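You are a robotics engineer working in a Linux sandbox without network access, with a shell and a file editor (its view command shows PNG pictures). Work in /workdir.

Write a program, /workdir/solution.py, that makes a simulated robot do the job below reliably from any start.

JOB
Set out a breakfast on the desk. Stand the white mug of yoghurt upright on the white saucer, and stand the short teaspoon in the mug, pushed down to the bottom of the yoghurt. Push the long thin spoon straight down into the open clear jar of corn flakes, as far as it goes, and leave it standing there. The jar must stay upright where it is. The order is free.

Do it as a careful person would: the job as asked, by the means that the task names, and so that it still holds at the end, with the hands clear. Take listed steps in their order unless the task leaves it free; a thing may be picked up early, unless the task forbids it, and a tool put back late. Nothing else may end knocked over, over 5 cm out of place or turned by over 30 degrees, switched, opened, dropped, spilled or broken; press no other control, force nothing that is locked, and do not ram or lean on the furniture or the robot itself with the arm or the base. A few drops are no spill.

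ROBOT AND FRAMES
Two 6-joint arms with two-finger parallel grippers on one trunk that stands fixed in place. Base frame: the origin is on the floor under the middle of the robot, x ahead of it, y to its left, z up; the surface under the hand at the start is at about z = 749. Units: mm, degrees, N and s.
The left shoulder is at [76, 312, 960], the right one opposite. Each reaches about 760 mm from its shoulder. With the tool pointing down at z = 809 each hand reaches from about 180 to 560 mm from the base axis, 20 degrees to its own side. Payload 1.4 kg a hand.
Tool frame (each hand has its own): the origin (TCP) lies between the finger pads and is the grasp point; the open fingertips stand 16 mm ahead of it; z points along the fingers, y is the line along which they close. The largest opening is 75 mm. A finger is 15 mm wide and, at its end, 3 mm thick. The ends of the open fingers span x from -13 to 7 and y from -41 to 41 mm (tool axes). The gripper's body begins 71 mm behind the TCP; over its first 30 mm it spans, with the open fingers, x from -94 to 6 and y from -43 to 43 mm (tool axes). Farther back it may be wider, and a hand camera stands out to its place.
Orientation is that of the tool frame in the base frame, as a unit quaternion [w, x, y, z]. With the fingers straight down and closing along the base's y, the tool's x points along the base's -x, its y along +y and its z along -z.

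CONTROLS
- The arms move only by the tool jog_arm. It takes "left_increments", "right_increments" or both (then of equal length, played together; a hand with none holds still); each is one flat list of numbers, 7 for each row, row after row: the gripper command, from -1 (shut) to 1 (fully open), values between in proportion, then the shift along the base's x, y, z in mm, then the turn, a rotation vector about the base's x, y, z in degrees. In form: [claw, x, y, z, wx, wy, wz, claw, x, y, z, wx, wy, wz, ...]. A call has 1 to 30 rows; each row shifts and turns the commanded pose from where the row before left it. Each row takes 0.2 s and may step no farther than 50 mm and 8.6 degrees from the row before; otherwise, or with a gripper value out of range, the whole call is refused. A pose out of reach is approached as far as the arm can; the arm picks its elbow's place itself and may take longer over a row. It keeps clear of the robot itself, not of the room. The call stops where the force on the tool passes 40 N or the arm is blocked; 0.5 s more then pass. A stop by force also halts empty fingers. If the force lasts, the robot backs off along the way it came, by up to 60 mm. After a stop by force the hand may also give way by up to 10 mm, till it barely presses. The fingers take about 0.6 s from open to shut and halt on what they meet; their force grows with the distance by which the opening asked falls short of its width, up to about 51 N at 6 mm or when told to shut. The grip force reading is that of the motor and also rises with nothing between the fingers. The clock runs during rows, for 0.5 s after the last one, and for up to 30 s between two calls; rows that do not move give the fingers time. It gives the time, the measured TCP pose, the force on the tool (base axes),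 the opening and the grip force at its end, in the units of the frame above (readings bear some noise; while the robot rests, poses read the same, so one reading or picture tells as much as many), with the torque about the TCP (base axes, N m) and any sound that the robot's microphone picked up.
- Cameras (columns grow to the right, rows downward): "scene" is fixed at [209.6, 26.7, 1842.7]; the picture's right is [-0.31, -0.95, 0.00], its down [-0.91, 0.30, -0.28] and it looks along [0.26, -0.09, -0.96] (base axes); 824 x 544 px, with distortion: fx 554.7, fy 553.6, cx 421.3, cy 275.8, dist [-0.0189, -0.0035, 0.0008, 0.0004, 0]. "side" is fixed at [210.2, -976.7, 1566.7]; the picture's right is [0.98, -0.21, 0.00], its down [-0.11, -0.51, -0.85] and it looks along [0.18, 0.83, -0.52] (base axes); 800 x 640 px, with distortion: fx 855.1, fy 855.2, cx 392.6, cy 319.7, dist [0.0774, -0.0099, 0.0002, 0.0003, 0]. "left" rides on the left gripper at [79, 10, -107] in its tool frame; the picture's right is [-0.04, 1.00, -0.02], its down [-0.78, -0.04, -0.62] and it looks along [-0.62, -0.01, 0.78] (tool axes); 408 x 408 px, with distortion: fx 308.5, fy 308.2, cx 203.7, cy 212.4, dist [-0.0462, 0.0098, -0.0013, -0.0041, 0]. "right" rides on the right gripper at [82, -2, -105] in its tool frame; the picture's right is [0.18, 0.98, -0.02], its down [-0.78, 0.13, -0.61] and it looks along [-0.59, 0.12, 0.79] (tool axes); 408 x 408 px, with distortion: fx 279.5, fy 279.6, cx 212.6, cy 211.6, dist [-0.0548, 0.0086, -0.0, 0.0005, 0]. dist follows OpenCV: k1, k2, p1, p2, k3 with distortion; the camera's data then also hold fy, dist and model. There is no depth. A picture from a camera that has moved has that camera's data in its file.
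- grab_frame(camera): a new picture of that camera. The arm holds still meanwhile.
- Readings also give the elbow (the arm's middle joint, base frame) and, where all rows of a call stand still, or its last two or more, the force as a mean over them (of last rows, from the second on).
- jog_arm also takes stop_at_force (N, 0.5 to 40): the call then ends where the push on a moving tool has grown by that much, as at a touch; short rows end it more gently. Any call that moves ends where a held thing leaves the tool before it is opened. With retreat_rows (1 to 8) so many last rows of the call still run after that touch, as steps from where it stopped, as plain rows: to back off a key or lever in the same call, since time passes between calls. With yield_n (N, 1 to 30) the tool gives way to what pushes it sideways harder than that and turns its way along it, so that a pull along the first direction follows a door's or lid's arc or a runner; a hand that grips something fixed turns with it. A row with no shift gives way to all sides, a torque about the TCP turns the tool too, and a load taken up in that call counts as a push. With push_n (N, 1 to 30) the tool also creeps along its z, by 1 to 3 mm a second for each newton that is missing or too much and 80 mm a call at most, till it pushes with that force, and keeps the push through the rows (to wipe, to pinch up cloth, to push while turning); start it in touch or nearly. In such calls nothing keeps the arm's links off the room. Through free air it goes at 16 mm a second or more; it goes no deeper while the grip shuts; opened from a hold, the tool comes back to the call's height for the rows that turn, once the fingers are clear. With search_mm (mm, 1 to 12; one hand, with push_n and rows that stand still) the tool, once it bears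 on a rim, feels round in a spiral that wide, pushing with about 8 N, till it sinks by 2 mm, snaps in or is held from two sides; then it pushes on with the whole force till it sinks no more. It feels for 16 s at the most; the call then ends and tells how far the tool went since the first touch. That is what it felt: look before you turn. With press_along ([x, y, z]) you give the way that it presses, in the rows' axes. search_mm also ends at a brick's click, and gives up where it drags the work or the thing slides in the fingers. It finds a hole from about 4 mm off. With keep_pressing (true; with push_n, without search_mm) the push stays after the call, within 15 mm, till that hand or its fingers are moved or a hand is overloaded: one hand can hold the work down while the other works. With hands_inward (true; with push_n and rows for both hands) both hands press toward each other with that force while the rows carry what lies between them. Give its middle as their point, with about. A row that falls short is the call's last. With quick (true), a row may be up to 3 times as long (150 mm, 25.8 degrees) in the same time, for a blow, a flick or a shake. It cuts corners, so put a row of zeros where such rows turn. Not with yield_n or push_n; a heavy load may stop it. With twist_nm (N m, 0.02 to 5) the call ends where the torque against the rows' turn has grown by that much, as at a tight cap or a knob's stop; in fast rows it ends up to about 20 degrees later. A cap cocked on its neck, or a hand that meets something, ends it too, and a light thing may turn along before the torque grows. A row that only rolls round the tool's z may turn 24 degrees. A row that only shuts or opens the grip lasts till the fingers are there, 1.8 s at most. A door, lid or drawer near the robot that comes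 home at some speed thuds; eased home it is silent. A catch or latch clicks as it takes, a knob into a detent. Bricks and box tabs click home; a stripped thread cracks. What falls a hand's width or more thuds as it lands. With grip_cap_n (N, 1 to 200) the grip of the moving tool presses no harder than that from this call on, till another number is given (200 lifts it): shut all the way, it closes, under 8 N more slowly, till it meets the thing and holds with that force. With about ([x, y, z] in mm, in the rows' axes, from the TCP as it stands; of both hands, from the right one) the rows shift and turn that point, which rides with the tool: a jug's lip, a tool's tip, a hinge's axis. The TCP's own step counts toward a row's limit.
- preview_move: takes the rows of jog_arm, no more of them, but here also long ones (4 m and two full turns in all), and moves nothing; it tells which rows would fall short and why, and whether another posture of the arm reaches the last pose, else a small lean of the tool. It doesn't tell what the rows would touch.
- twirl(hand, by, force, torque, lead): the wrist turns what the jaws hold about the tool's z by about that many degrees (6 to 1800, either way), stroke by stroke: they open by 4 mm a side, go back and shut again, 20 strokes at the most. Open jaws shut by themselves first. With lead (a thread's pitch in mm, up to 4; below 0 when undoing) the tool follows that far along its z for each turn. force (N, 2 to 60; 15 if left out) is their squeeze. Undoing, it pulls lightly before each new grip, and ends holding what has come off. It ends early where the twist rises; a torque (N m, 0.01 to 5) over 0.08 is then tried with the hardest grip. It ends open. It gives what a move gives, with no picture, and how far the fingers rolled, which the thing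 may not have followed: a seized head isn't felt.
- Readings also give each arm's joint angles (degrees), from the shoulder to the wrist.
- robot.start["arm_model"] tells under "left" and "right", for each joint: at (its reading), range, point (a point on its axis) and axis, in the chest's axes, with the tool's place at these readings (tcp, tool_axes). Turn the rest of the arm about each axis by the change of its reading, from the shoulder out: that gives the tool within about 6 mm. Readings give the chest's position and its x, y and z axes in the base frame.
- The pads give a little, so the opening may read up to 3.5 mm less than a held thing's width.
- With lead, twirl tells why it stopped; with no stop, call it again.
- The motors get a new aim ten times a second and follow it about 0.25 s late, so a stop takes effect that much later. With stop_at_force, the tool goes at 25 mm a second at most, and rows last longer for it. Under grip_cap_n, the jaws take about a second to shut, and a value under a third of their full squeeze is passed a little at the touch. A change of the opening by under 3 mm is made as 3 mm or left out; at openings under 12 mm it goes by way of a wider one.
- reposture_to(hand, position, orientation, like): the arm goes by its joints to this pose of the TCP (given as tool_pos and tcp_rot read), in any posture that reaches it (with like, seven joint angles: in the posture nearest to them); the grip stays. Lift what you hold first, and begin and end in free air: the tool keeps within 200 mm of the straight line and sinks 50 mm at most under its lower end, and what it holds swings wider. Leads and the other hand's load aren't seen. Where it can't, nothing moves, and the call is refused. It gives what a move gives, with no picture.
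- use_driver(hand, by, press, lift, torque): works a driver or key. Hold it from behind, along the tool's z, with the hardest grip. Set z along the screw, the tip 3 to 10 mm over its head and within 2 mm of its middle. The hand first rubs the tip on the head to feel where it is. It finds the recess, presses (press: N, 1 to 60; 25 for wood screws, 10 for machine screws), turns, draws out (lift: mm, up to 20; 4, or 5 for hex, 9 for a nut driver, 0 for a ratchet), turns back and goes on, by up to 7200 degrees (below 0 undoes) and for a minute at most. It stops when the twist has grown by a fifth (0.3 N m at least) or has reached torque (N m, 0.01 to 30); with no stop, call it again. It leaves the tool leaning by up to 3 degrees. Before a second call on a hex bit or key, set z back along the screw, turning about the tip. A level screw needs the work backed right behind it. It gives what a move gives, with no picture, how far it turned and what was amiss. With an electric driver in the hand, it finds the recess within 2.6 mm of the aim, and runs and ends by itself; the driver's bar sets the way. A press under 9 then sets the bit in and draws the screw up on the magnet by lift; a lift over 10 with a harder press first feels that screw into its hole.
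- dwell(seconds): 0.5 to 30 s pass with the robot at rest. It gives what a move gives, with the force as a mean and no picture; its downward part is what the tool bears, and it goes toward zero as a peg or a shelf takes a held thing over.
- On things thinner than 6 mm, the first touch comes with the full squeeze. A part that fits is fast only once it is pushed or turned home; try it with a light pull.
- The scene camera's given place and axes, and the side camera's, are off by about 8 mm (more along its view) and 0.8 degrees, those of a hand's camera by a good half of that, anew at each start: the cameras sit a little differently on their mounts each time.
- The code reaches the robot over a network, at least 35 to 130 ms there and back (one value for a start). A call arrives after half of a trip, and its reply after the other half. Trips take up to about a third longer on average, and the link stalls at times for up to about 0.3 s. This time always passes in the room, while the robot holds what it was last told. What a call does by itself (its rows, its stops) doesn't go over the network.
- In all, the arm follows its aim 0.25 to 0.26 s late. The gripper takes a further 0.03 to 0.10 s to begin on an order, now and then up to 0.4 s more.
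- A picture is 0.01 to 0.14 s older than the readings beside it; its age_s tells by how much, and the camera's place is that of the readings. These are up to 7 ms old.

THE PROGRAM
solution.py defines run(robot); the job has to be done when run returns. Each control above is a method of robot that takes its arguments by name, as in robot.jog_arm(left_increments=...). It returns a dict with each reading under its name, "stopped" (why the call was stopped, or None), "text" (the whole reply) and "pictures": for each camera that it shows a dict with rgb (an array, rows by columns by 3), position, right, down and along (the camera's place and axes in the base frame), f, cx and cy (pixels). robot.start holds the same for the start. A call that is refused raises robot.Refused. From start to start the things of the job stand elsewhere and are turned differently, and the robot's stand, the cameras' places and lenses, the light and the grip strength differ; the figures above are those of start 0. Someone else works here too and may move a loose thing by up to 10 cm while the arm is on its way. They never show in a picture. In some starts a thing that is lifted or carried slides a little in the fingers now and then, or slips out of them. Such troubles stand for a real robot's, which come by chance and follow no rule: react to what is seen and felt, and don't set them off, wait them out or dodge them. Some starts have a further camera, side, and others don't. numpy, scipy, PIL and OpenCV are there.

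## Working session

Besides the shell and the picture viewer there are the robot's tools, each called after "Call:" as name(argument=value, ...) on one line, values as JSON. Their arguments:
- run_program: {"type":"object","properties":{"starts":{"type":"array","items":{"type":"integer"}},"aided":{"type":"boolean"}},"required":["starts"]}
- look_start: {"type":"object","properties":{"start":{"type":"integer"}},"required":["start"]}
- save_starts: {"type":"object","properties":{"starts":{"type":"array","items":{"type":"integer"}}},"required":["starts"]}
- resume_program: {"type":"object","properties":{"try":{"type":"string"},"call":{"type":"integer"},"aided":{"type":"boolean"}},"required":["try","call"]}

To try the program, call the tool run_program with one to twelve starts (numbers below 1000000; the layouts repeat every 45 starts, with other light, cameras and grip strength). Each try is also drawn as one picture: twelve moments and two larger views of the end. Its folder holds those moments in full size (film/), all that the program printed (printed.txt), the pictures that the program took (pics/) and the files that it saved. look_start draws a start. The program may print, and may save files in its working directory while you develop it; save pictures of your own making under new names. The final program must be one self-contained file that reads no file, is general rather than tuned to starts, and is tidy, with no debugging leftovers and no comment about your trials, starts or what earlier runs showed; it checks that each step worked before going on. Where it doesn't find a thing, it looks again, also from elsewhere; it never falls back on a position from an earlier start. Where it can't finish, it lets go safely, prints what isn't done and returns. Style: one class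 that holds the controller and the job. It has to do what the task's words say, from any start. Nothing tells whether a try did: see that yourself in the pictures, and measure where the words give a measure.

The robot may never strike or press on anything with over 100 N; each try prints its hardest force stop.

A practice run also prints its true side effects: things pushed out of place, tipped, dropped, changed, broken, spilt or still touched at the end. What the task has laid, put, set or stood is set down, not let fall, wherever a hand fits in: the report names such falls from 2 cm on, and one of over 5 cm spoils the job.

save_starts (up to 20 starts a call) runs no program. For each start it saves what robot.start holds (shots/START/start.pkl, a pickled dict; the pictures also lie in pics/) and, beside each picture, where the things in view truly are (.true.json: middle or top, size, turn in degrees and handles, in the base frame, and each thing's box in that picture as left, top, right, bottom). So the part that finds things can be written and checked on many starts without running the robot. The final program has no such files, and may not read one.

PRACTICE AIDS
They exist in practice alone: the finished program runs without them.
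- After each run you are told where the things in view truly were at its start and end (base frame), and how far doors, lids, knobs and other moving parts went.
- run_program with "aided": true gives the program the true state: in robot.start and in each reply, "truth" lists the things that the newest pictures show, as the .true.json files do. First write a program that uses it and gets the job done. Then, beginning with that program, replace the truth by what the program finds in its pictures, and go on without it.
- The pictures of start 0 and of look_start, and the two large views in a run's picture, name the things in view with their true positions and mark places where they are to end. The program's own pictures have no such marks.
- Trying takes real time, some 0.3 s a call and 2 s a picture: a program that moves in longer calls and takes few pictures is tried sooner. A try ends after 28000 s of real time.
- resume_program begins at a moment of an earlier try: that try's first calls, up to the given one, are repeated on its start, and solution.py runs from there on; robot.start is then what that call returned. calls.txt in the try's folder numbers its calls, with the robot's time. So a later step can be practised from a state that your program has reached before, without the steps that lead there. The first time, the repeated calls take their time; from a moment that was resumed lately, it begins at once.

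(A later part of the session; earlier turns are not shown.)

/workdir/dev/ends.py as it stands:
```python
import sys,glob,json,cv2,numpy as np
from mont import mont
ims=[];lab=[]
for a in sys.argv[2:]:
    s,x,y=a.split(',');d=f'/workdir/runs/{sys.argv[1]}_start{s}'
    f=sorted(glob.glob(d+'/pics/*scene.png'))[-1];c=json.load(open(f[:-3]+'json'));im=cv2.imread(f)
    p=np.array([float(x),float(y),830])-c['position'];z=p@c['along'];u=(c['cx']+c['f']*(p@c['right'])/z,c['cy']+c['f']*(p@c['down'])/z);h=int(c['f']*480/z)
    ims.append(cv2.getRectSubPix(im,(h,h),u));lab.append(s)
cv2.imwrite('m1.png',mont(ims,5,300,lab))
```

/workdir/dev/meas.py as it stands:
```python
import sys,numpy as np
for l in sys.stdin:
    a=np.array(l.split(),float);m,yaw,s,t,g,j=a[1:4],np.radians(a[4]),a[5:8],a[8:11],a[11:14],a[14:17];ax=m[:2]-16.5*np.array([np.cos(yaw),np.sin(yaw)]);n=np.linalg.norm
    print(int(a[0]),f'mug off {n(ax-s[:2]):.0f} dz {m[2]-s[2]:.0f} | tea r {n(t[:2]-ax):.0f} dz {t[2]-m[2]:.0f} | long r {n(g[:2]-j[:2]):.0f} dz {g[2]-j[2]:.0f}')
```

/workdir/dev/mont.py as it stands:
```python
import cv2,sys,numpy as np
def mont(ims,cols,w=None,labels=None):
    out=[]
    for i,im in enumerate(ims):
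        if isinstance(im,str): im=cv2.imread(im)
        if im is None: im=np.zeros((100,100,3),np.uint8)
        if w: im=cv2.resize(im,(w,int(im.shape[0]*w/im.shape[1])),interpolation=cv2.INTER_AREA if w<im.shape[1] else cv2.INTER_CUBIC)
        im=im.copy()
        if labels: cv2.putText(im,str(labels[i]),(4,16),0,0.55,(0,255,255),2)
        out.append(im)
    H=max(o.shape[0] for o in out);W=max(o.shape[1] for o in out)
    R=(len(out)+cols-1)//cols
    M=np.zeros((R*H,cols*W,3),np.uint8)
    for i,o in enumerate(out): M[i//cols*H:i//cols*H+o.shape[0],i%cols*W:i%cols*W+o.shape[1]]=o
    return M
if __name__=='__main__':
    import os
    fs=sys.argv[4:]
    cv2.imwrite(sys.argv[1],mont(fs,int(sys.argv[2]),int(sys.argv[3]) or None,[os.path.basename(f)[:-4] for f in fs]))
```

Call:
run_program(starts=[125217,851525,447228,778906,734564,510992,666343,429082,902468,112440])

```text
start 125217: the program ran to its end; ended at 522 s after 283 calls; force stops 0; side effects: none; picture: runs/048_start125217/film.png
truly, at the start (base frame, mm): diner mug middle [725.0, -184.0, 801.0], turned 123.0 degrees; saucer middle [561.0, -234.0, 765.0], turned -8.0 degrees; teaspoon middle [360.0, -188.0, 756.0], turned -67.0 degrees; soda spoon middle [431.0, 106.0, 756.0], turned -59.0 degrees; corn flakes jar middle [600.0, -31.0, 829.0], turned 35.0 degrees; dial middle [464.0, -430.0, 802.0], turned to 0.0 degrees (shut 0.0, open 355.0); kitchen timer middle [464.0, -430.0, 771.0], turned -69.0 degrees; desk fan speed dial middle [655.0, 180.0, 801.0], turned to 0.0 degrees (shut 0.0, open 120.0); desk fan middle [698.0, 236.0, 953.0], turned -37.0 degrees; desk fan vanes middle [673.0, 202.0, 1019.0], turned to 0.0 degrees (shut 0.0, open 180.0); desk drawer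 middle [494.0, -46.0, 646.0], slid to 0.0 (shut 0.0, open 300.0)
truly, at the end (base frame, mm): diner mug middle [545.0, -228.0, 810.0], turned 164.0 degrees; saucer middle [561.0, -234.0, 765.0], turned -8.0 degrees; teaspoon middle [533.0, -236.0, 844.0], turned 7.0 degrees; soda spoon middle [577.0, -16.0, 865.0], turned -30.0 degrees; corn flakes jar middle [600.0, -31.0, 829.0], turned 35.0 degrees; dial middle [464.0, -430.0, 802.0], turned to 0.0 degrees (shut 0.0, open 355.0); kitchen timer middle [464.0, -430.0, 771.0], turned -69.0 degrees; desk fan vanes middle [673.0, 202.0, 1019.0], turned to 0.0 degrees (shut 0.0, open 180.0)
truly, parts that move: dial turns from 0 (shut) to 355 (open) degrees: 0 at the start, 0 to 0 on the way, 0 at the end; desk fan speed dial turns from 0 (shut) to 120 (open) degrees: 0 at the start, 0 to 0 on the way, 0 at the end; desk fan vanes turns from 0 (shut) to 180 (open) degrees: 0 at the start, 0 to 0 on the way, 0 at the end; desk drawer slides from 0 (shut) to 300 (open) mm: 0 at the start, 0 to 0 on the way, 0 at the end; permit file drawer slides from 0 (shut) to 360 (open) mm: 0 at the start, 0 to 0 on the way, 0 at the end; first aid cabinet door turns from 0 (shut) to 105 (open) degrees: 0 at the start, 0 to 0 on the way, 0 at the end
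Taking a new look: the long spoon is no longer where it was

start 851525: the program ran to its end; ended at 371 s after 202 calls; force stops 0; side effects: none; picture: runs/048_start851525/film.png
truly, at the start (base frame, mm): diner mug middle [689.0, -264.0, 791.0], turned 88.0 degrees; saucer middle [530.0, -263.0, 755.0], turned -61.0 degrees; teaspoon middle [329.0, -254.0, 746.0], turned -166.0 degrees; soda spoon middle [336.0, 34.0, 746.0], turned -47.0 degrees; corn flakes jar middle [558.0, -33.0, 819.0], turned -13.0 degrees; dial middle [358.0, -377.0, 792.0], turned to 0.0 degrees (shut 0.0, open 355.0); kitchen timer middle [358.0, -377.0, 761.0], turned -146.0 degrees; desk fan speed dial middle [517.0, 185.0, 791.0], turned to 0.0 degrees (shut 0.0, open 120.0); desk fan vanes middle [544.0, 178.0, 1009.0], turned to 0.0 degrees (shut 0.0, open 180.0); desk fan middle [584.0, 167.0, 943.0], turned -105.0 degrees; desk drawer middle [426.0, -28.0, 636.0], slid to 0.0 (shut 0.0, open 300.0); corn flakes jar cap middle [685.0, -24.0, 752.0], turned 151.0 degrees; sales ledger middle [458.0, -718.0, 996.0], turned -170.0 degrees; permit file drawer middle [396.0, -727.0, 786.0], slid to 0.0 (shut 0.0, open 360.0)
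truly, at the end (base frame, mm): diner mug middle [522.0, -249.0, 800.0], turned 133.0 degrees; saucer middle [530.0, -263.0, 755.0], turned -61.0 degrees; teaspoon middle [507.0, -251.0, 835.0], turned -24.0 degrees; soda spoon middle [535.0, -45.0, 855.0], turned 29.0 degrees; corn flakes jar middle [558.0, -33.0, 819.0], turned -13.0 degrees; dial middle [358.0, -377.0, 792.0], turned to 0.0 degrees (shut 0.0, open 355.0); kitchen timer middle [358.0, -377.0, 761.0], turned -146.0 degrees; desk fan vanes middle [544.0, 178.0, 1009.0], turned to 0.0 degrees (shut 0.0, open 180.0); sales ledger middle [458.0, -718.0, 996.0], turned -170.0 degrees; desk fan speed dial middle [517.0, 185.0, 791.0], turned to 0.0 degrees (shut 0.0, open 120.0); desk fan middle [584.0, 167.0, 943.0], turned -105.0 degrees; permit file drawer middle [396.0, -727.0, 786.0], slid to 0.0 (shut 0.0, open 360.0)
truly, parts that move: dial turns from 0 (shut) to 355 (open) degrees: 0 at the start, 0 to 0 on the way, 0 at the end; desk fan speed dial turns from 0 (shut) to 120 (open) degrees: 0 at the start, 0 to 0 on the way, 0 at the end; desk fan vanes turns from 0 (shut) to 180 (open) degrees: 0 at the start, 0 to 0 on the way, 0 at the end; desk drawer slides from 0 (shut) to 300 (open) mm: 0 at the start, 0 to 0 on the way, 0 at the end; permit file drawer slides from 0 (shut) to 360 (open) mm: 0 at the start, 0 to 0 on the way, 0 at the end; first aid cabinet door turns from 0 (shut) to 105 (open) degrees: 0 at the start, 0 to 0 on the way, 0 at the end

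start 447228: the program ran to its end; ended at 510 s after 275 calls; force stops 0; side effects: none; picture: runs/048_start447228/film.png
truly, at the start (base frame, mm): diner mug middle [737.0, -239.0, 791.0], turned -16.0 degrees; saucer middle [514.0, -172.0, 755.0], turned -8.0 degrees; teaspoon middle [394.0, -172.0, 747.0], turned -76.0 degrees; soda spoon middle [354.0, 38.0, 747.0], turned -79.0 degrees; corn flakes jar middle [544.0, -28.0, 819.0], turned -19.0 degrees; dial middle [371.0, -371.0, 792.0], turned to 0.0 degrees (shut 0.0, open 355.0); kitchen timer middle [371.0, -371.0, 761.0], turned -47.0 degrees; desk fan speed dial middle [628.0, 213.0, 791.0], turned to 0.0 degrees (shut 0.0, open 120.0); desk fan middle [665.0, 273.0, 944.0], turned -32.0 degrees; desk fan vanes middle [643.0, 238.0, 1009.0], turned to 0.0 degrees (shut 0.0, open 180.0); desk drawer middle [455.0, 4.0, 636.0], slid to 0.0 (shut 0.0, open 300.0); permit file drawer middle [447.0, -696.0, 786.0], slid to 0.0 (shut 0.0, open 360.0); sales ledger middle [578.0, -666.0, 997.0], turned -179.0 degrees
truly, at the end (base frame, mm): diner mug middle [528.0, -191.0, 800.0], turned -47.0 degrees; saucer middle [514.0, -172.0, 755.0], turned -8.0 degrees; teaspoon middle [493.0, -195.0, 835.0], turned 27.0 degrees; soda spoon middle [526.0, -9.0, 855.0], turned -42.0 degrees; corn flakes jar middle [544.0, -28.0, 819.0], turned -19.0 degrees; dial middle [371.0, -371.0, 792.0], turned to 0.0 degrees (shut 0.0, open 355.0); kitchen timer middle [371.0, -371.0, 761.0], turned -47.0 degrees; desk fan vanes middle [643.0, 238.0, 1009.0], turned to 0.0 degrees (shut 0.0, open 180.0); desk fan middle [665.0, 273.0, 944.0], turned -32.0 degrees; sales ledger middle [578.0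, -666.0, 997.0], turned -179.0 degrees
truly, parts that move: dial turns from 0 (shut) to 355 (open) degrees: 0 at the start, 0 to 0 on the way, 0 at the end; desk fan speed dial turns from 0 (shut) to 120 (open) degrees: 0 at the start, 0 to 0 on the way, 0 at the end; desk fan vanes turns from 0 (shut) to 180 (open) degrees: 0 at the start, 0 to 0 on the way, 0 at the end; desk drawer slides from 0 (shut) to 300 (open) mm: 0 at the start, 0 to 0 on the way, 0 at the end; permit file drawer slides from 0 (shut) to 360 (open) mm: 0 at the start, 0 to 0 on the way, 0 at the end; first aid cabinet door turns from 0 (shut) to 105 (open) degrees: 0 at the start, 0 to 0 on the way, 0 at the end

start 778906: the program ran to its end; ended at 997 s after 466 calls; force stops 0; side effects: none; picture: runs/048_start778906/film.png
truly, at the start (base frame, mm): diner mug middle [741.0, -50.0, 790.0], turned 15.0 degrees; saucer middle [459.0, -65.0, 753.0], turned 171.0 degrees; teaspoon middle [356.0, 8.0, 745.0], turned 86.0 degrees; soda spoon middle [415.0, 177.0, 745.0], turned -87.0 degrees; corn flakes jar middle [499.0, 117.0, 818.0], turned 176.0 degrees; dial middle [419.0, -241.0, 790.0], turned to 0.0 degrees (shut 0.0, open 355.0); kitchen timer middle [419.0, -241.0, 760.0], turned -128.0 degrees; desk fan speed dial middle [483.0, 337.0, 790.0], turned to 0.0 degrees (shut 0.0, open 120.0); desk fan vanes middle [511.0, 331.0, 1008.0], turned to 0.0 degrees (shut 0.0, open 180.0); desk fan middle [552.0, 323.0, 942.0], turned -102.0 degrees; permit file drawer middle [480.0, -621.0, 784.0], slid to 0.0 (shut 0.0, open 360.0); desk drawer middle [486.0, 79.0, 635.0], slid to 0.0 (shut 0.0, open 300.0); permit 2026 folder middle [550.0, -620.0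, 696.0], turned -89.0 degrees; sales ledger middle [643.0, -609.0, 995.0], turned -179.0 degrees; corn flakes jar cap middle [679.0, 135.0, 751.0], turned 131.0 degrees
truly, at the end (base frame, mm): diner mug middle [467.0, -45.0, 799.0], turned 80.0 degrees; saucer middle [459.0, -65.0, 753.0], turned 171.0 degrees; teaspoon middle [437.0, -55.0, 833.0], turned -1.0 degrees; soda spoon middle [476.0, 127.0, 854.0], turned -21.0 degrees; corn flakes jar middle [499.0, 117.0, 818.0], turned 176.0 degrees; desk fan vanes middle [511.0, 331.0, 1008.0], turned to 0.0 degrees (shut 0.0, open 180.0); dial middle [419.0, -241.0, 790.0], turned to 0.0 degrees (shut 0.0, open 355.0); kitchen timer middle [419.0, -241.0, 760.0], turned -128.0 degrees; desk fan speed dial middle [483.0, 337.0, 790.0], turned to 0.0 degrees (shut 0.0, open 120.0); desk fan middle [552.0, 323.0, 942.0], turned -102.0 degrees
truly, parts that move: dial turns from 0 (shut) to 355 (open) degrees: 0 at the start, 0 to 0 on the way, 0 at the end; desk fan speed dial turns from 0 (shut) to 120 (open) degrees: 0 at the start, 0 to 0 on the way, 0 at the end; desk fan vanes turns from 0 (shut) to 180 (open) degrees: 0 at the start, 0 to 0 on the way, 0 at the end; permit file drawer slides from 0 (shut) to 360 (open) mm: 0 at the start, 0 to 0 on the way, 0 at the end; desk drawer slides from 0 (shut) to 300 (open) mm: 0 at the start, 0 to 0 on the way, 0 at the end; first aid cabinet door turns from 0 (shut) to 105 (open) degrees: 0 at the start, 0 to 0 on the way, 0 at the end
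Taking a new look: no hand has room to bring the long spoon to the jar
Taking a new look: stopped in row 7 (right hand): the held thing left the tool; the commanded pose is now the measured one
Taking a new look: no hand has room to bring the teaspoon to the mug
Taking a new look: the long spoon is no longer where it was
Taking a new look: no hand has room to bring the long spoon to the jar
Taking a new look: the teaspoon is no longer where it was
Taking a new look: the long spoon is not in the fingers
Taking a new look: the long spoon is not in the fingers

start 734564: the program ran to its end; ended at 566 s after 280 calls; force stops 0; side effects: none; picture: runs/048_start734564/film.png
truly, at the start (base frame, mm): diner mug middle [704.0, -72.0, 806.0], turned -99.0 degrees; saucer middle [533.0, -101.0, 770.0], turned -178.0 degrees; teaspoon middle [369.0, -51.0, 762.0], turned -93.0 degrees; soda spoon middle [357.0, 166.0, 762.0], turned -64.0 degrees; corn flakes jar middle [510.0, 63.0, 834.0], turned -89.0 degrees; dial middle [382.0, -248.0, 807.0], turned to 0.0 degrees (shut 0.0, open 355.0); kitchen timer middle [382.0, -248.0, 776.0], turned -96.0 degrees; desk fan speed dial middle [505.0, 375.0, 806.0], turned to 0.0 degrees (shut 0.0, open 120.0); desk fan middle [570.0, 348.0, 959.0], turned -113.0 degrees; desk fan vanes middle [531.0, 364.0, 1024.0], turned to 0.0 degrees (shut 0.0, open 180.0); desk drawer middle [434.0, -5.0, 651.0], slid to 0.0 (shut 0.0, open 300.0); permit file drawer middle [448.0, -705.0, 801.0], slid to 0.0 (shut 0.0, open 360.0); sales ledger middle [556.0, -700.0, 1012.0], turned 163.0 degrees
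truly, at the end (base frame, mm): diner mug middle [520.0, -97.0, 815.0], turned 172.0 degrees; saucer middle [533.0, -100.0, 770.0], turned -178.0 degrees; teaspoon middle [509.0, -108.0, 850.0], turned 19.0 degrees; soda spoon middle [487.0, 77.0, 871.0], turned -28.0 degrees; corn flakes jar middle [510.0, 63.0, 834.0], turned -89.0 degrees; desk fan vanes middle [531.0, 364.0, 1024.0], turned to 0.0 degrees (shut 0.0, open 180.0); desk fan speed dial middle [505.0, 375.0, 806.0], turned to 0.0 degrees (shut 0.0, open 120.0); desk fan middle [570.0, 348.0, 959.0], turned -113.0 degrees; dial middle [382.0, -248.0, 807.0], turned to 0.0 degrees (shut 0.0, open 355.0); kitchen timer middle [382.0, -248.0, 776.0], turned -96.0 degrees
truly, parts that move: dial turns from 0 (shut) to 355 (open) degrees: 0 at the start, 0 to 0 on the way, 0 at the end; desk fan speed dial turns from 0 (shut) to 120 (open) degrees: 0 at the start, 0 to 0 on the way, 0 at the end; desk fan vanes turns from 0 (shut) to 180 (open) degrees: 0 at the start, 0 to 0 on the way, 0 at the end; desk drawer slides from 0 (shut) to 300 (open) mm: 0 at the start, 0 to 0 on the way, 0 at the end; permit file drawer slides from 0 (shut) to 360 (open) mm: 0 at the start, 0 to 0 on the way, 0 at the end; first aid cabinet door turns from 0 (shut) to 105 (open) degrees: 0 at the start, 0 to 0 on the way, 0 at the end
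Taking a new look: the teaspoon is no longer where it was

start 510992: the program ran to its end; ended at 470 s after 226 calls; force stops 0; side effects: none; picture: runs/048_start510992/film.png
truly, at the start (base frame, mm): diner mug middle [672.0, -232.0, 794.0], turned -103.0 degrees; saucer middle [470.0, -230.0, 757.0], turned 128.0 degrees; teaspoon middle [342.0, -121.0, 749.0], turned -112.0 degrees; soda spoon middle [384.0, 17.0, 749.0], turned 9.0 degrees; corn flakes jar middle [576.0, -26.0, 822.0], turned 123.0 degrees; dial middle [420.0, -388.0, 794.0], turned to 0.0 degrees (shut 0.0, open 355.0); kitchen timer middle [420.0, -388.0, 764.0], turned -139.0 degrees; desk fan speed dial middle [546.0, 268.0, 794.0], turned to 0.0 degrees (shut 0.0, open 120.0); desk fan vanes middle [567.0, 249.0, 1012.0], turned to 0.0 degrees (shut 0.0, open 180.0); desk fan middle [598.0, 221.0, 946.0], turned -132.0 degrees; desk drawer middle [437.0, -51.0, 639.0], slid to 0.0 (shut 0.0, open 300.0); corn flakes jar cap middle [718.0, -40.0, 755.0], turned 154.0 degrees
truly, at the end (base frame, mm): diner mug middle [474.0, -246.0, 803.0], turned -86.0 degrees; saucer middle [470.0, -230.0, 757.0], turned 128.0 degrees; teaspoon middle [451.0, -248.0, 838.0], turned 39.0 degrees; soda spoon middle [551.0, -16.0, 858.0], turned -30.0 degrees; corn flakes jar middle [576.0, -26.0, 822.0], turned 123.0 degrees; dial middle [420.0, -388.0, 794.0], turned to 0.0 degrees (shut 0.0, open 355.0); desk fan vanes middle [567.0, 249.0, 1012.0], turned to 0.0 degrees (shut 0.0, open 180.0); kitchen timer middle [420.0, -388.0, 764.0], turned -139.0 degrees; desk fan speed dial middle [546.0, 268.0, 794.0], turned to 0.0 degrees (shut 0.0, open 120.0); desk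 fan middle [598.0, 221.0, 946.0], turned -132.0 degrees; sales ledger middle [495.0, -768.0, 999.0], turned 171.0 degrees; permit file drawer middle [369.0, -748.0, 788.0], slid to 0.0 (shut 0.0, open 360.0)
truly, parts that move: dial turns from 0 (shut) to 355 (open) degrees: 0 at the start, 0 to 0 on the way, 0 at the end; desk fan speed dial turns from 0 (shut) to 120 (open) degrees: 0 at the start, 0 to 0 on the way, 0 at the end; desk fan vanes turns from 0 (shut) to 180 (open) degrees: 0 at the start, 0 to 0 on the way, 0 at the end; desk drawer slides from 0 (shut) to 300 (open) mm: 0 at the start, 0 to 0 on the way, 0 at the end; permit file drawer slides from 0 (shut) to 360 (open) mm: 0 at the start, 0 to 0 on the way, 0 at the end; first aid cabinet door turns from 0 (shut) to 105 (open) degrees: 0 at the start, 0 to 0 on the way, 0 at the end
Taking a new look: the long spoon is no longer where it was
Taking a new look: stopped in row 3 (left hand): the held thing left the tool; the commanded pose is now the measured one

start 666343: the program ran to its end; ended at 327 s after 170 calls; force stops 0; side effects: none; picture: runs/048_start666343/film.png
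truly, at the start (base frame, mm): diner mug middle [649.0, -353.0, 802.0], turned 84.0 degrees; saucer middle [498.0, -309.0, 766.0], turned 165.0 degrees; teaspoon middle [368.0, -140.0, 757.0], turned 80.0 degrees; soda spoon middle [361.0, -5.0, 757.0], turned -20.0 degrees; corn flakes jar middle [518.0, -134.0, 830.0], turned 89.0 degrees; dial middle [421.0, -467.0, 803.0], turned to 0.0 degrees (shut 0.0, open 355.0); kitchen timer middle [421.0, -467.0, 772.0], turned -56.0 degrees; desk fan speed dial middle [517.0, 146.0, 802.0], turned to 0.0 degrees (shut 0.0, open 120.0); desk fan middle [582.0, 121.0, 954.0], turned -111.0 degrees; desk fan vanes middle [543.0, 136.0, 1020.0], turned to 0.0 degrees (shut 0.0, open 180.0); desk drawer middle [416.0, -69.0, 647.0], slid to 0.0 (shut 0.0, open 300.0); corn flakes jar cap middle [677.0, -121.0, 763.0], turned -149.0 degrees
truly, at the end (base frame, mm): diner mug middle [489.0, -296.0, 811.0], turned 132.0 degrees; saucer middle [498.0, -308.0, 766.0], turned 165.0 degrees; teaspoon middle [473.0, -314.0, 845.0], turned 12.0 degrees; soda spoon middle [492.0, -143.0, 866.0], turned 20.0 degrees; corn flakes jar middle [518.0, -134.0, 830.0], turned 89.0 degrees; dial middle [421.0, -467.0, 803.0], turned to 0.0 degrees (shut 0.0, open 355.0); kitchen timer middle [421.0, -467.0, 772.0], turned -56.0 degrees; desk fan vanes middle [543.0, 136.0, 1020.0], turned to 0.0 degrees (shut 0.0, open 180.0); desk fan speed dial middle [517.0, 146.0, 802.0], turned to 0.0 degrees (shut 0.0, open 120.0); desk fan middle [582.0, 121.0, 954.0], turned -111.0 degrees
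truly, parts that move: dial turns from 0 (shut) to 355 (open) degrees: 0 at the start, 0 to 0 on the way, 0 at the end; desk fan speed dial turns from 0 (shut) to 120 (open) degrees: 0 at the start, 0 to 0 on the way, 0 at the end; desk fan vanes turns from 0 (shut) to 180 (open) degrees: 0 at the start, 0 to 0 on the way, 0 at the end; desk drawer slides from 0 (shut) to 300 (open) mm: 0 at the start, 0 to 0 on the way, 0 at the end; permit file drawer slides from 0 (shut) to 360 (open) mm: -0 at the start, -0 to -0 on the way, -0 at the end

start 429082: the program ran to its end; ended at 514 s after 273 calls; force stops 0; side effects: none; picture: runs/048_start429082/film.png
truly, at the start (base frame, mm): diner mug middle [721.0, -154.0, 802.0], turned 27.0 degrees; saucer middle [474.0, -101.0, 766.0], turned -96.0 degrees; teaspoon middle [359.0, -44.0, 757.0], turned -82.0 degrees; soda spoon middle [414.0, 122.0, 757.0], turned -99.0 degrees; corn flakes jar middle [515.0, 66.0, 830.0], turned 111.0 degrees; dial middle [449.0, -294.0, 803.0], turned to 0.0 degrees (shut 0.0, open 355.0); kitchen timer middle [449.0, -294.0, 772.0], turned -62.0 degrees; desk fan speed dial middle [488.0, 401.0, 802.0], turned to 0.0 degrees (shut 0.0, open 120.0); desk fan middle [552.0, 373.0, 954.0], turned -114.0 degrees; desk fan vanes middle [514.0, 390.0, 1020.0], turned to 0.0 degrees (shut 0.0, open 180.0); desk drawer middle [468.0, 34.0, 647.0], slid to 0.0 (shut 0.0, open 300.0); corn flakes jar cap middle [666.0, 121.0, 763.0], turned -176.0 degrees; permit file drawer middle [515.0, -664.0, 796.0], slid to 0.0 (shut 0.0, open 360.0)
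truly, at the end (base frame, mm): diner mug middle [492.0, -100.0, 811.0], turned 19.0 degrees; saucer middle [474.0, -101.0, 766.0], turned -96.0 degrees; teaspoon middle [450.0, -96.0, 845.0], turned -3.0 degrees; soda spoon middle [493.0, 81.0, 866.0], turned -29.0 degrees; corn flakes jar middle [515.0, 66.0, 830.0], turned 111.0 degrees; desk fan vanes middle [514.0, 390.0, 1020.0], turned to 0.0 degrees (shut 0.0, open 180.0); dial middle [449.0, -294.0, 803.0], turned to 0.0 degrees (shut 0.0, open 355.0); desk fan speed dial middle [488.0, 401.0, 802.0], turned to 0.0 degrees (shut 0.0, open 120.0); desk fan middle [552.0, 373.0, 954.0], turned -114.0 degrees; kitchen timer middle [449.0, -294.0, 772.0], turned -62.0 degrees
truly, parts that move: dial turns from 0 (shut) to 355 (open) degrees: 0 at the start, 0 to 0 on the way, 0 at the end; desk fan speed dial turns from 0 (shut) to 120 (open) degrees: 0 at the start, 0 to 0 on the way, 0 at the end; desk fan vanes turns from 0 (shut) to 180 (open) degrees: 0 at the start, 0 to 0 on the way, 0 at the end; desk drawer slides from 0 (shut) to 300 (open) mm: 0 at the start, 0 to 0 on the way, 0 at the end; permit file drawer slides from 0 (shut) to 360 (open) mm: 0 at the start, 0 to 0 on the way, 0 at the end; first aid cabinet door turns from 0 (shut) to 105 (open) degrees: 0 at the start, 0 to 0 on the way, 0 at the end

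start 902468: the program ran to its end; ended at 469 s after 240 calls; force stops 0; side effects: none; picture: runs/048_start902468/film.png
truly, at the start (base frame, mm): diner mug middle [457.0, -663.0, 800.0], turned 40.0 degrees; saucer middle [290.0, -428.0, 764.0], turned -44.0 degrees; teaspoon middle [298.0, -259.0, 756.0], turned 178.0 degrees; soda spoon middle [454.0, -157.0, 756.0], turned -120.0 degrees; corn flakes jar middle [468.0, -388.0, 828.0], turned -44.0 degrees; dial middle [84.0, -590.0, 801.0], turned to 0.0 degrees (shut 0.0, open 355.0); kitchen timer middle [84.0, -590.0, 771.0], turned -105.0 degrees; desk drawer middle [350.0, -337.0, 645.0], slid to 0.0 (shut 0.0, open 300.0); permit file drawer middle [-100.0, -873.0, 795.0], slid to 0.0 (shut 0.0, open 360.0); sales ledger middle [38.0, -990.0, 1006.0], turned 143.0 degrees; corn flakes jar cap middle [584.0, -445.0, 761.0], turned -170.0 degrees
truly, at the end (base frame, mm): diner mug middle [283.0, -419.0, 809.0], turned 141.0 degrees; saucer middle [290.0, -428.0, 764.0], turned -44.0 degrees; teaspoon middle [286.0, -401.0, 845.0], turned -70.0 degrees; soda spoon middle [445.0, -396.0, 864.0], turned 12.0 degrees; corn flakes jar middle [468.0, -388.0, 828.0], turned -44.0 degrees
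truly, parts that move: dial turns from 0 (shut) to 355 (open) degrees: 0 at the start, 0 to 0 on the way, 0 at the end; desk drawer slides from 0 (shut) to 300 (open) mm: 0 at the start, 0 to 0 on the way, 0 at the end; permit file drawer slides from 0 (shut) to 360 (open) mm: 0 at the start, 0 to 0 on the way, 0 at the end; desk fan vanes turns from 0 (shut) to 180 (open) degrees: 0 at the start, 0 to 0 on the way, 0 at the end; desk fan speed dial turns from 0 (shut) to 120 (open) degrees: 0 at the start, 0 to 0 on the way, 0 at the end; first aid cabinet door turns from 0 (shut) to 105 (open) degrees: 0 at the start, 0 to 0 on the way, 0 at the end
Taking a new look: the long spoon is not in the fingers
Taking a new look: stopped in row 9 (right hand): the held thing left the tool; the commanded pose is now the measured one

start 112440: the program ran to its end; ended at 461 s after 230 calls; force stops 0; side effects: none; picture: runs/048_start112440/film.png
truly, at the start (base frame, mm): diner mug middle [687.0, -158.0, 788.0], turned 3.0 degrees; saucer middle [465.0, -226.0, 751.0], turned 53.0 degrees; teaspoon middle [325.0, -96.0, 743.0], turned 92.0 degrees; soda spoon middle [400.0, 49.0, 743.0], turned 75.0 degrees; corn flakes jar middle [556.0, -1.0, 816.0], turned -104.0 degrees; dial middle [395.0, -352.0, 788.0], turned to 0.0 degrees (shut 0.0, open 355.0); kitchen timer middle [395.0, -352.0, 758.0], turned -144.0 degrees; desk fan speed dial middle [506.0, 230.0, 788.0], turned to 0.0 degrees (shut 0.0, open 120.0); desk fan vanes middle [531.0, 242.0, 1006.0], turned to 0.0 degrees (shut 0.0, open 180.0); desk fan middle [569.0, 261.0, 940.0], turned -64.0 degrees; desk drawer middle [421.0, -7.0, 633.0], slid to 0.0 (shut 0.0, open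 300.0); permit file drawer middle [420.0, -707.0, 782.0], slid to 0.0 (shut 0.0, open 360.0); corn flakes jar cap middle [689.0, -9.0, 749.0], turned 148.0 degrees; sales ledger middle [511.0, -712.0, 993.0], turned 174.0 degrees
truly, at the end (base frame, mm): diner mug middle [482.0, -224.0, 797.0], turned 5.0 degrees; saucer middle [465.0, -226.0, 751.0], turned 53.0 degrees; teaspoon middle [443.0, -209.0, 831.0], turned -38.0 degrees; soda spoon middle [533.0, 11.0, 852.0], turned -30.0 degrees; corn flakes jar middle [556.0, -1.0, 816.0], turned -104.0 degrees; desk fan vanes middle [531.0, 242.0, 1006.0], turned to 0.0 degrees (shut 0.0, open 180.0); dial middle [395.0, -352.0, 788.0], turned to 0.0 degrees (shut 0.0, open 355.0); kitchen timer middle [395.0, -352.0, 758.0], turned -144.0 degrees; desk fan middle [569.0, 261.0, 940.0], turned -64.0 degrees; desk fan speed dial middle [506.0, 230.0, 788.0], turned to 0.0 degrees (shut 0.0, open 120.0); sales ledger middle [511.0, -712.0, 993.0], turned 174.0 degrees
truly, parts that move: dial turns from 0 (shut) to 355 (open) degrees: 0 at the start, 0 to 0 on the way, 0 at the end; desk fan speed dial turns from 0 (shut) to 120 (open) degrees: 0 at the start, 0 to 0 on the way, 0 at the end; desk fan vanes turns from 0 (shut) to 180 (open) degrees: 0 at the start, 0 to 0 on the way, 0 at the end; desk drawer slides from 0 (shut) to 300 (open) mm: 0 at the start, 0 to 0 on the way, 0 at the end; permit file drawer slides from 0 (shut) to 360 (open) mm: 0 at the start, 0 to 0 on the way, 0 at the end; first aid cabinet door turns from 0 (shut) to 105 (open) degrees: 0 at the start, 0 to 0 on the way, 0 at the end
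Taking a new look: the teaspoon is no longer where it was
Taking a new look: stopped in row 4 (right hand): the held thing left the tool; the commanded pose is now the measured one
```

```bash
cd /workdir/dev; python3 meas.py <<'E'
125217 545 -228 810 164 561 -234 765 533 -236 844 577 -16 865 600 -31 829
851525 522 -249 800 133 530 -263 755 507 -251 835 535 -45 855 558 -33 819
447228 528 -191 800 -47 514 -172 755 493 -195 835 526 -9 855 544 -28 819
778906 467 -45 799 80 459 -65 753 437 -55 833 476 127 854 499 117 818
734564 520 -97 815 172 533 -100 770 509 -108 850 487 77 871 510 63 834
510992 474 -246 803 -86 470 -230 757 451 -248 838 551 -16 858 576 -26 822
666343 489 -296 811 132 498 -308 766 473 -314 845 492 -143 866 518 -134 830
429082 492 -100 811 19 474 -101 766 450 -96 845 493 81 866 515 66 830
902468 283 -419 809 141 290 -428 764 286 -401 845 445 -396 864 468 -388 828
112440 482 -224 797 5 465 -226 751 443 -209 831 533 11 852 556 -1 816
E
python3 ends.py 048 125217,580,-130 851525,545,-150 447228,530,-100 778906,480,25 734564,520,-20 510992,520,-130 666343,508,-220 429082,495,-20 902468,380,-408 112440,510,-115
```

```text
125217 mug off 1 dz 45 | tea r 28 dz 34 | long r 27 dz 36
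851525 mug off 4 dz 45 | tea r 28 dz 35 | long r 26 dz 36
447228 mug off 7 dz 45 | tea r 29 dz 35 | long r 26 dz 36
778906 mug off 6 dz 46 | tea r 28 dz 34 | long r 25 dz 36
734564 mug off 3 dz 45 | tea r 29 dz 35 | long r 27 dz 37
510992 mug off 3 dz 46 | tea r 29 dz 35 | long r 27 dz 36
666343 mug off 2 dz 45 | tea r 28 dz 34 | long r 28 dz 36
429082 mug off 5 dz 45 | tea r 28 dz 34 | long r 27 dz 36
902468 mug off 6 dz 45 | tea r 30 dz 36 | long r 24 dz 36
112440 mug off 1 dz 46 | tea r 28 dz 34 | long r 26 dz 36
```

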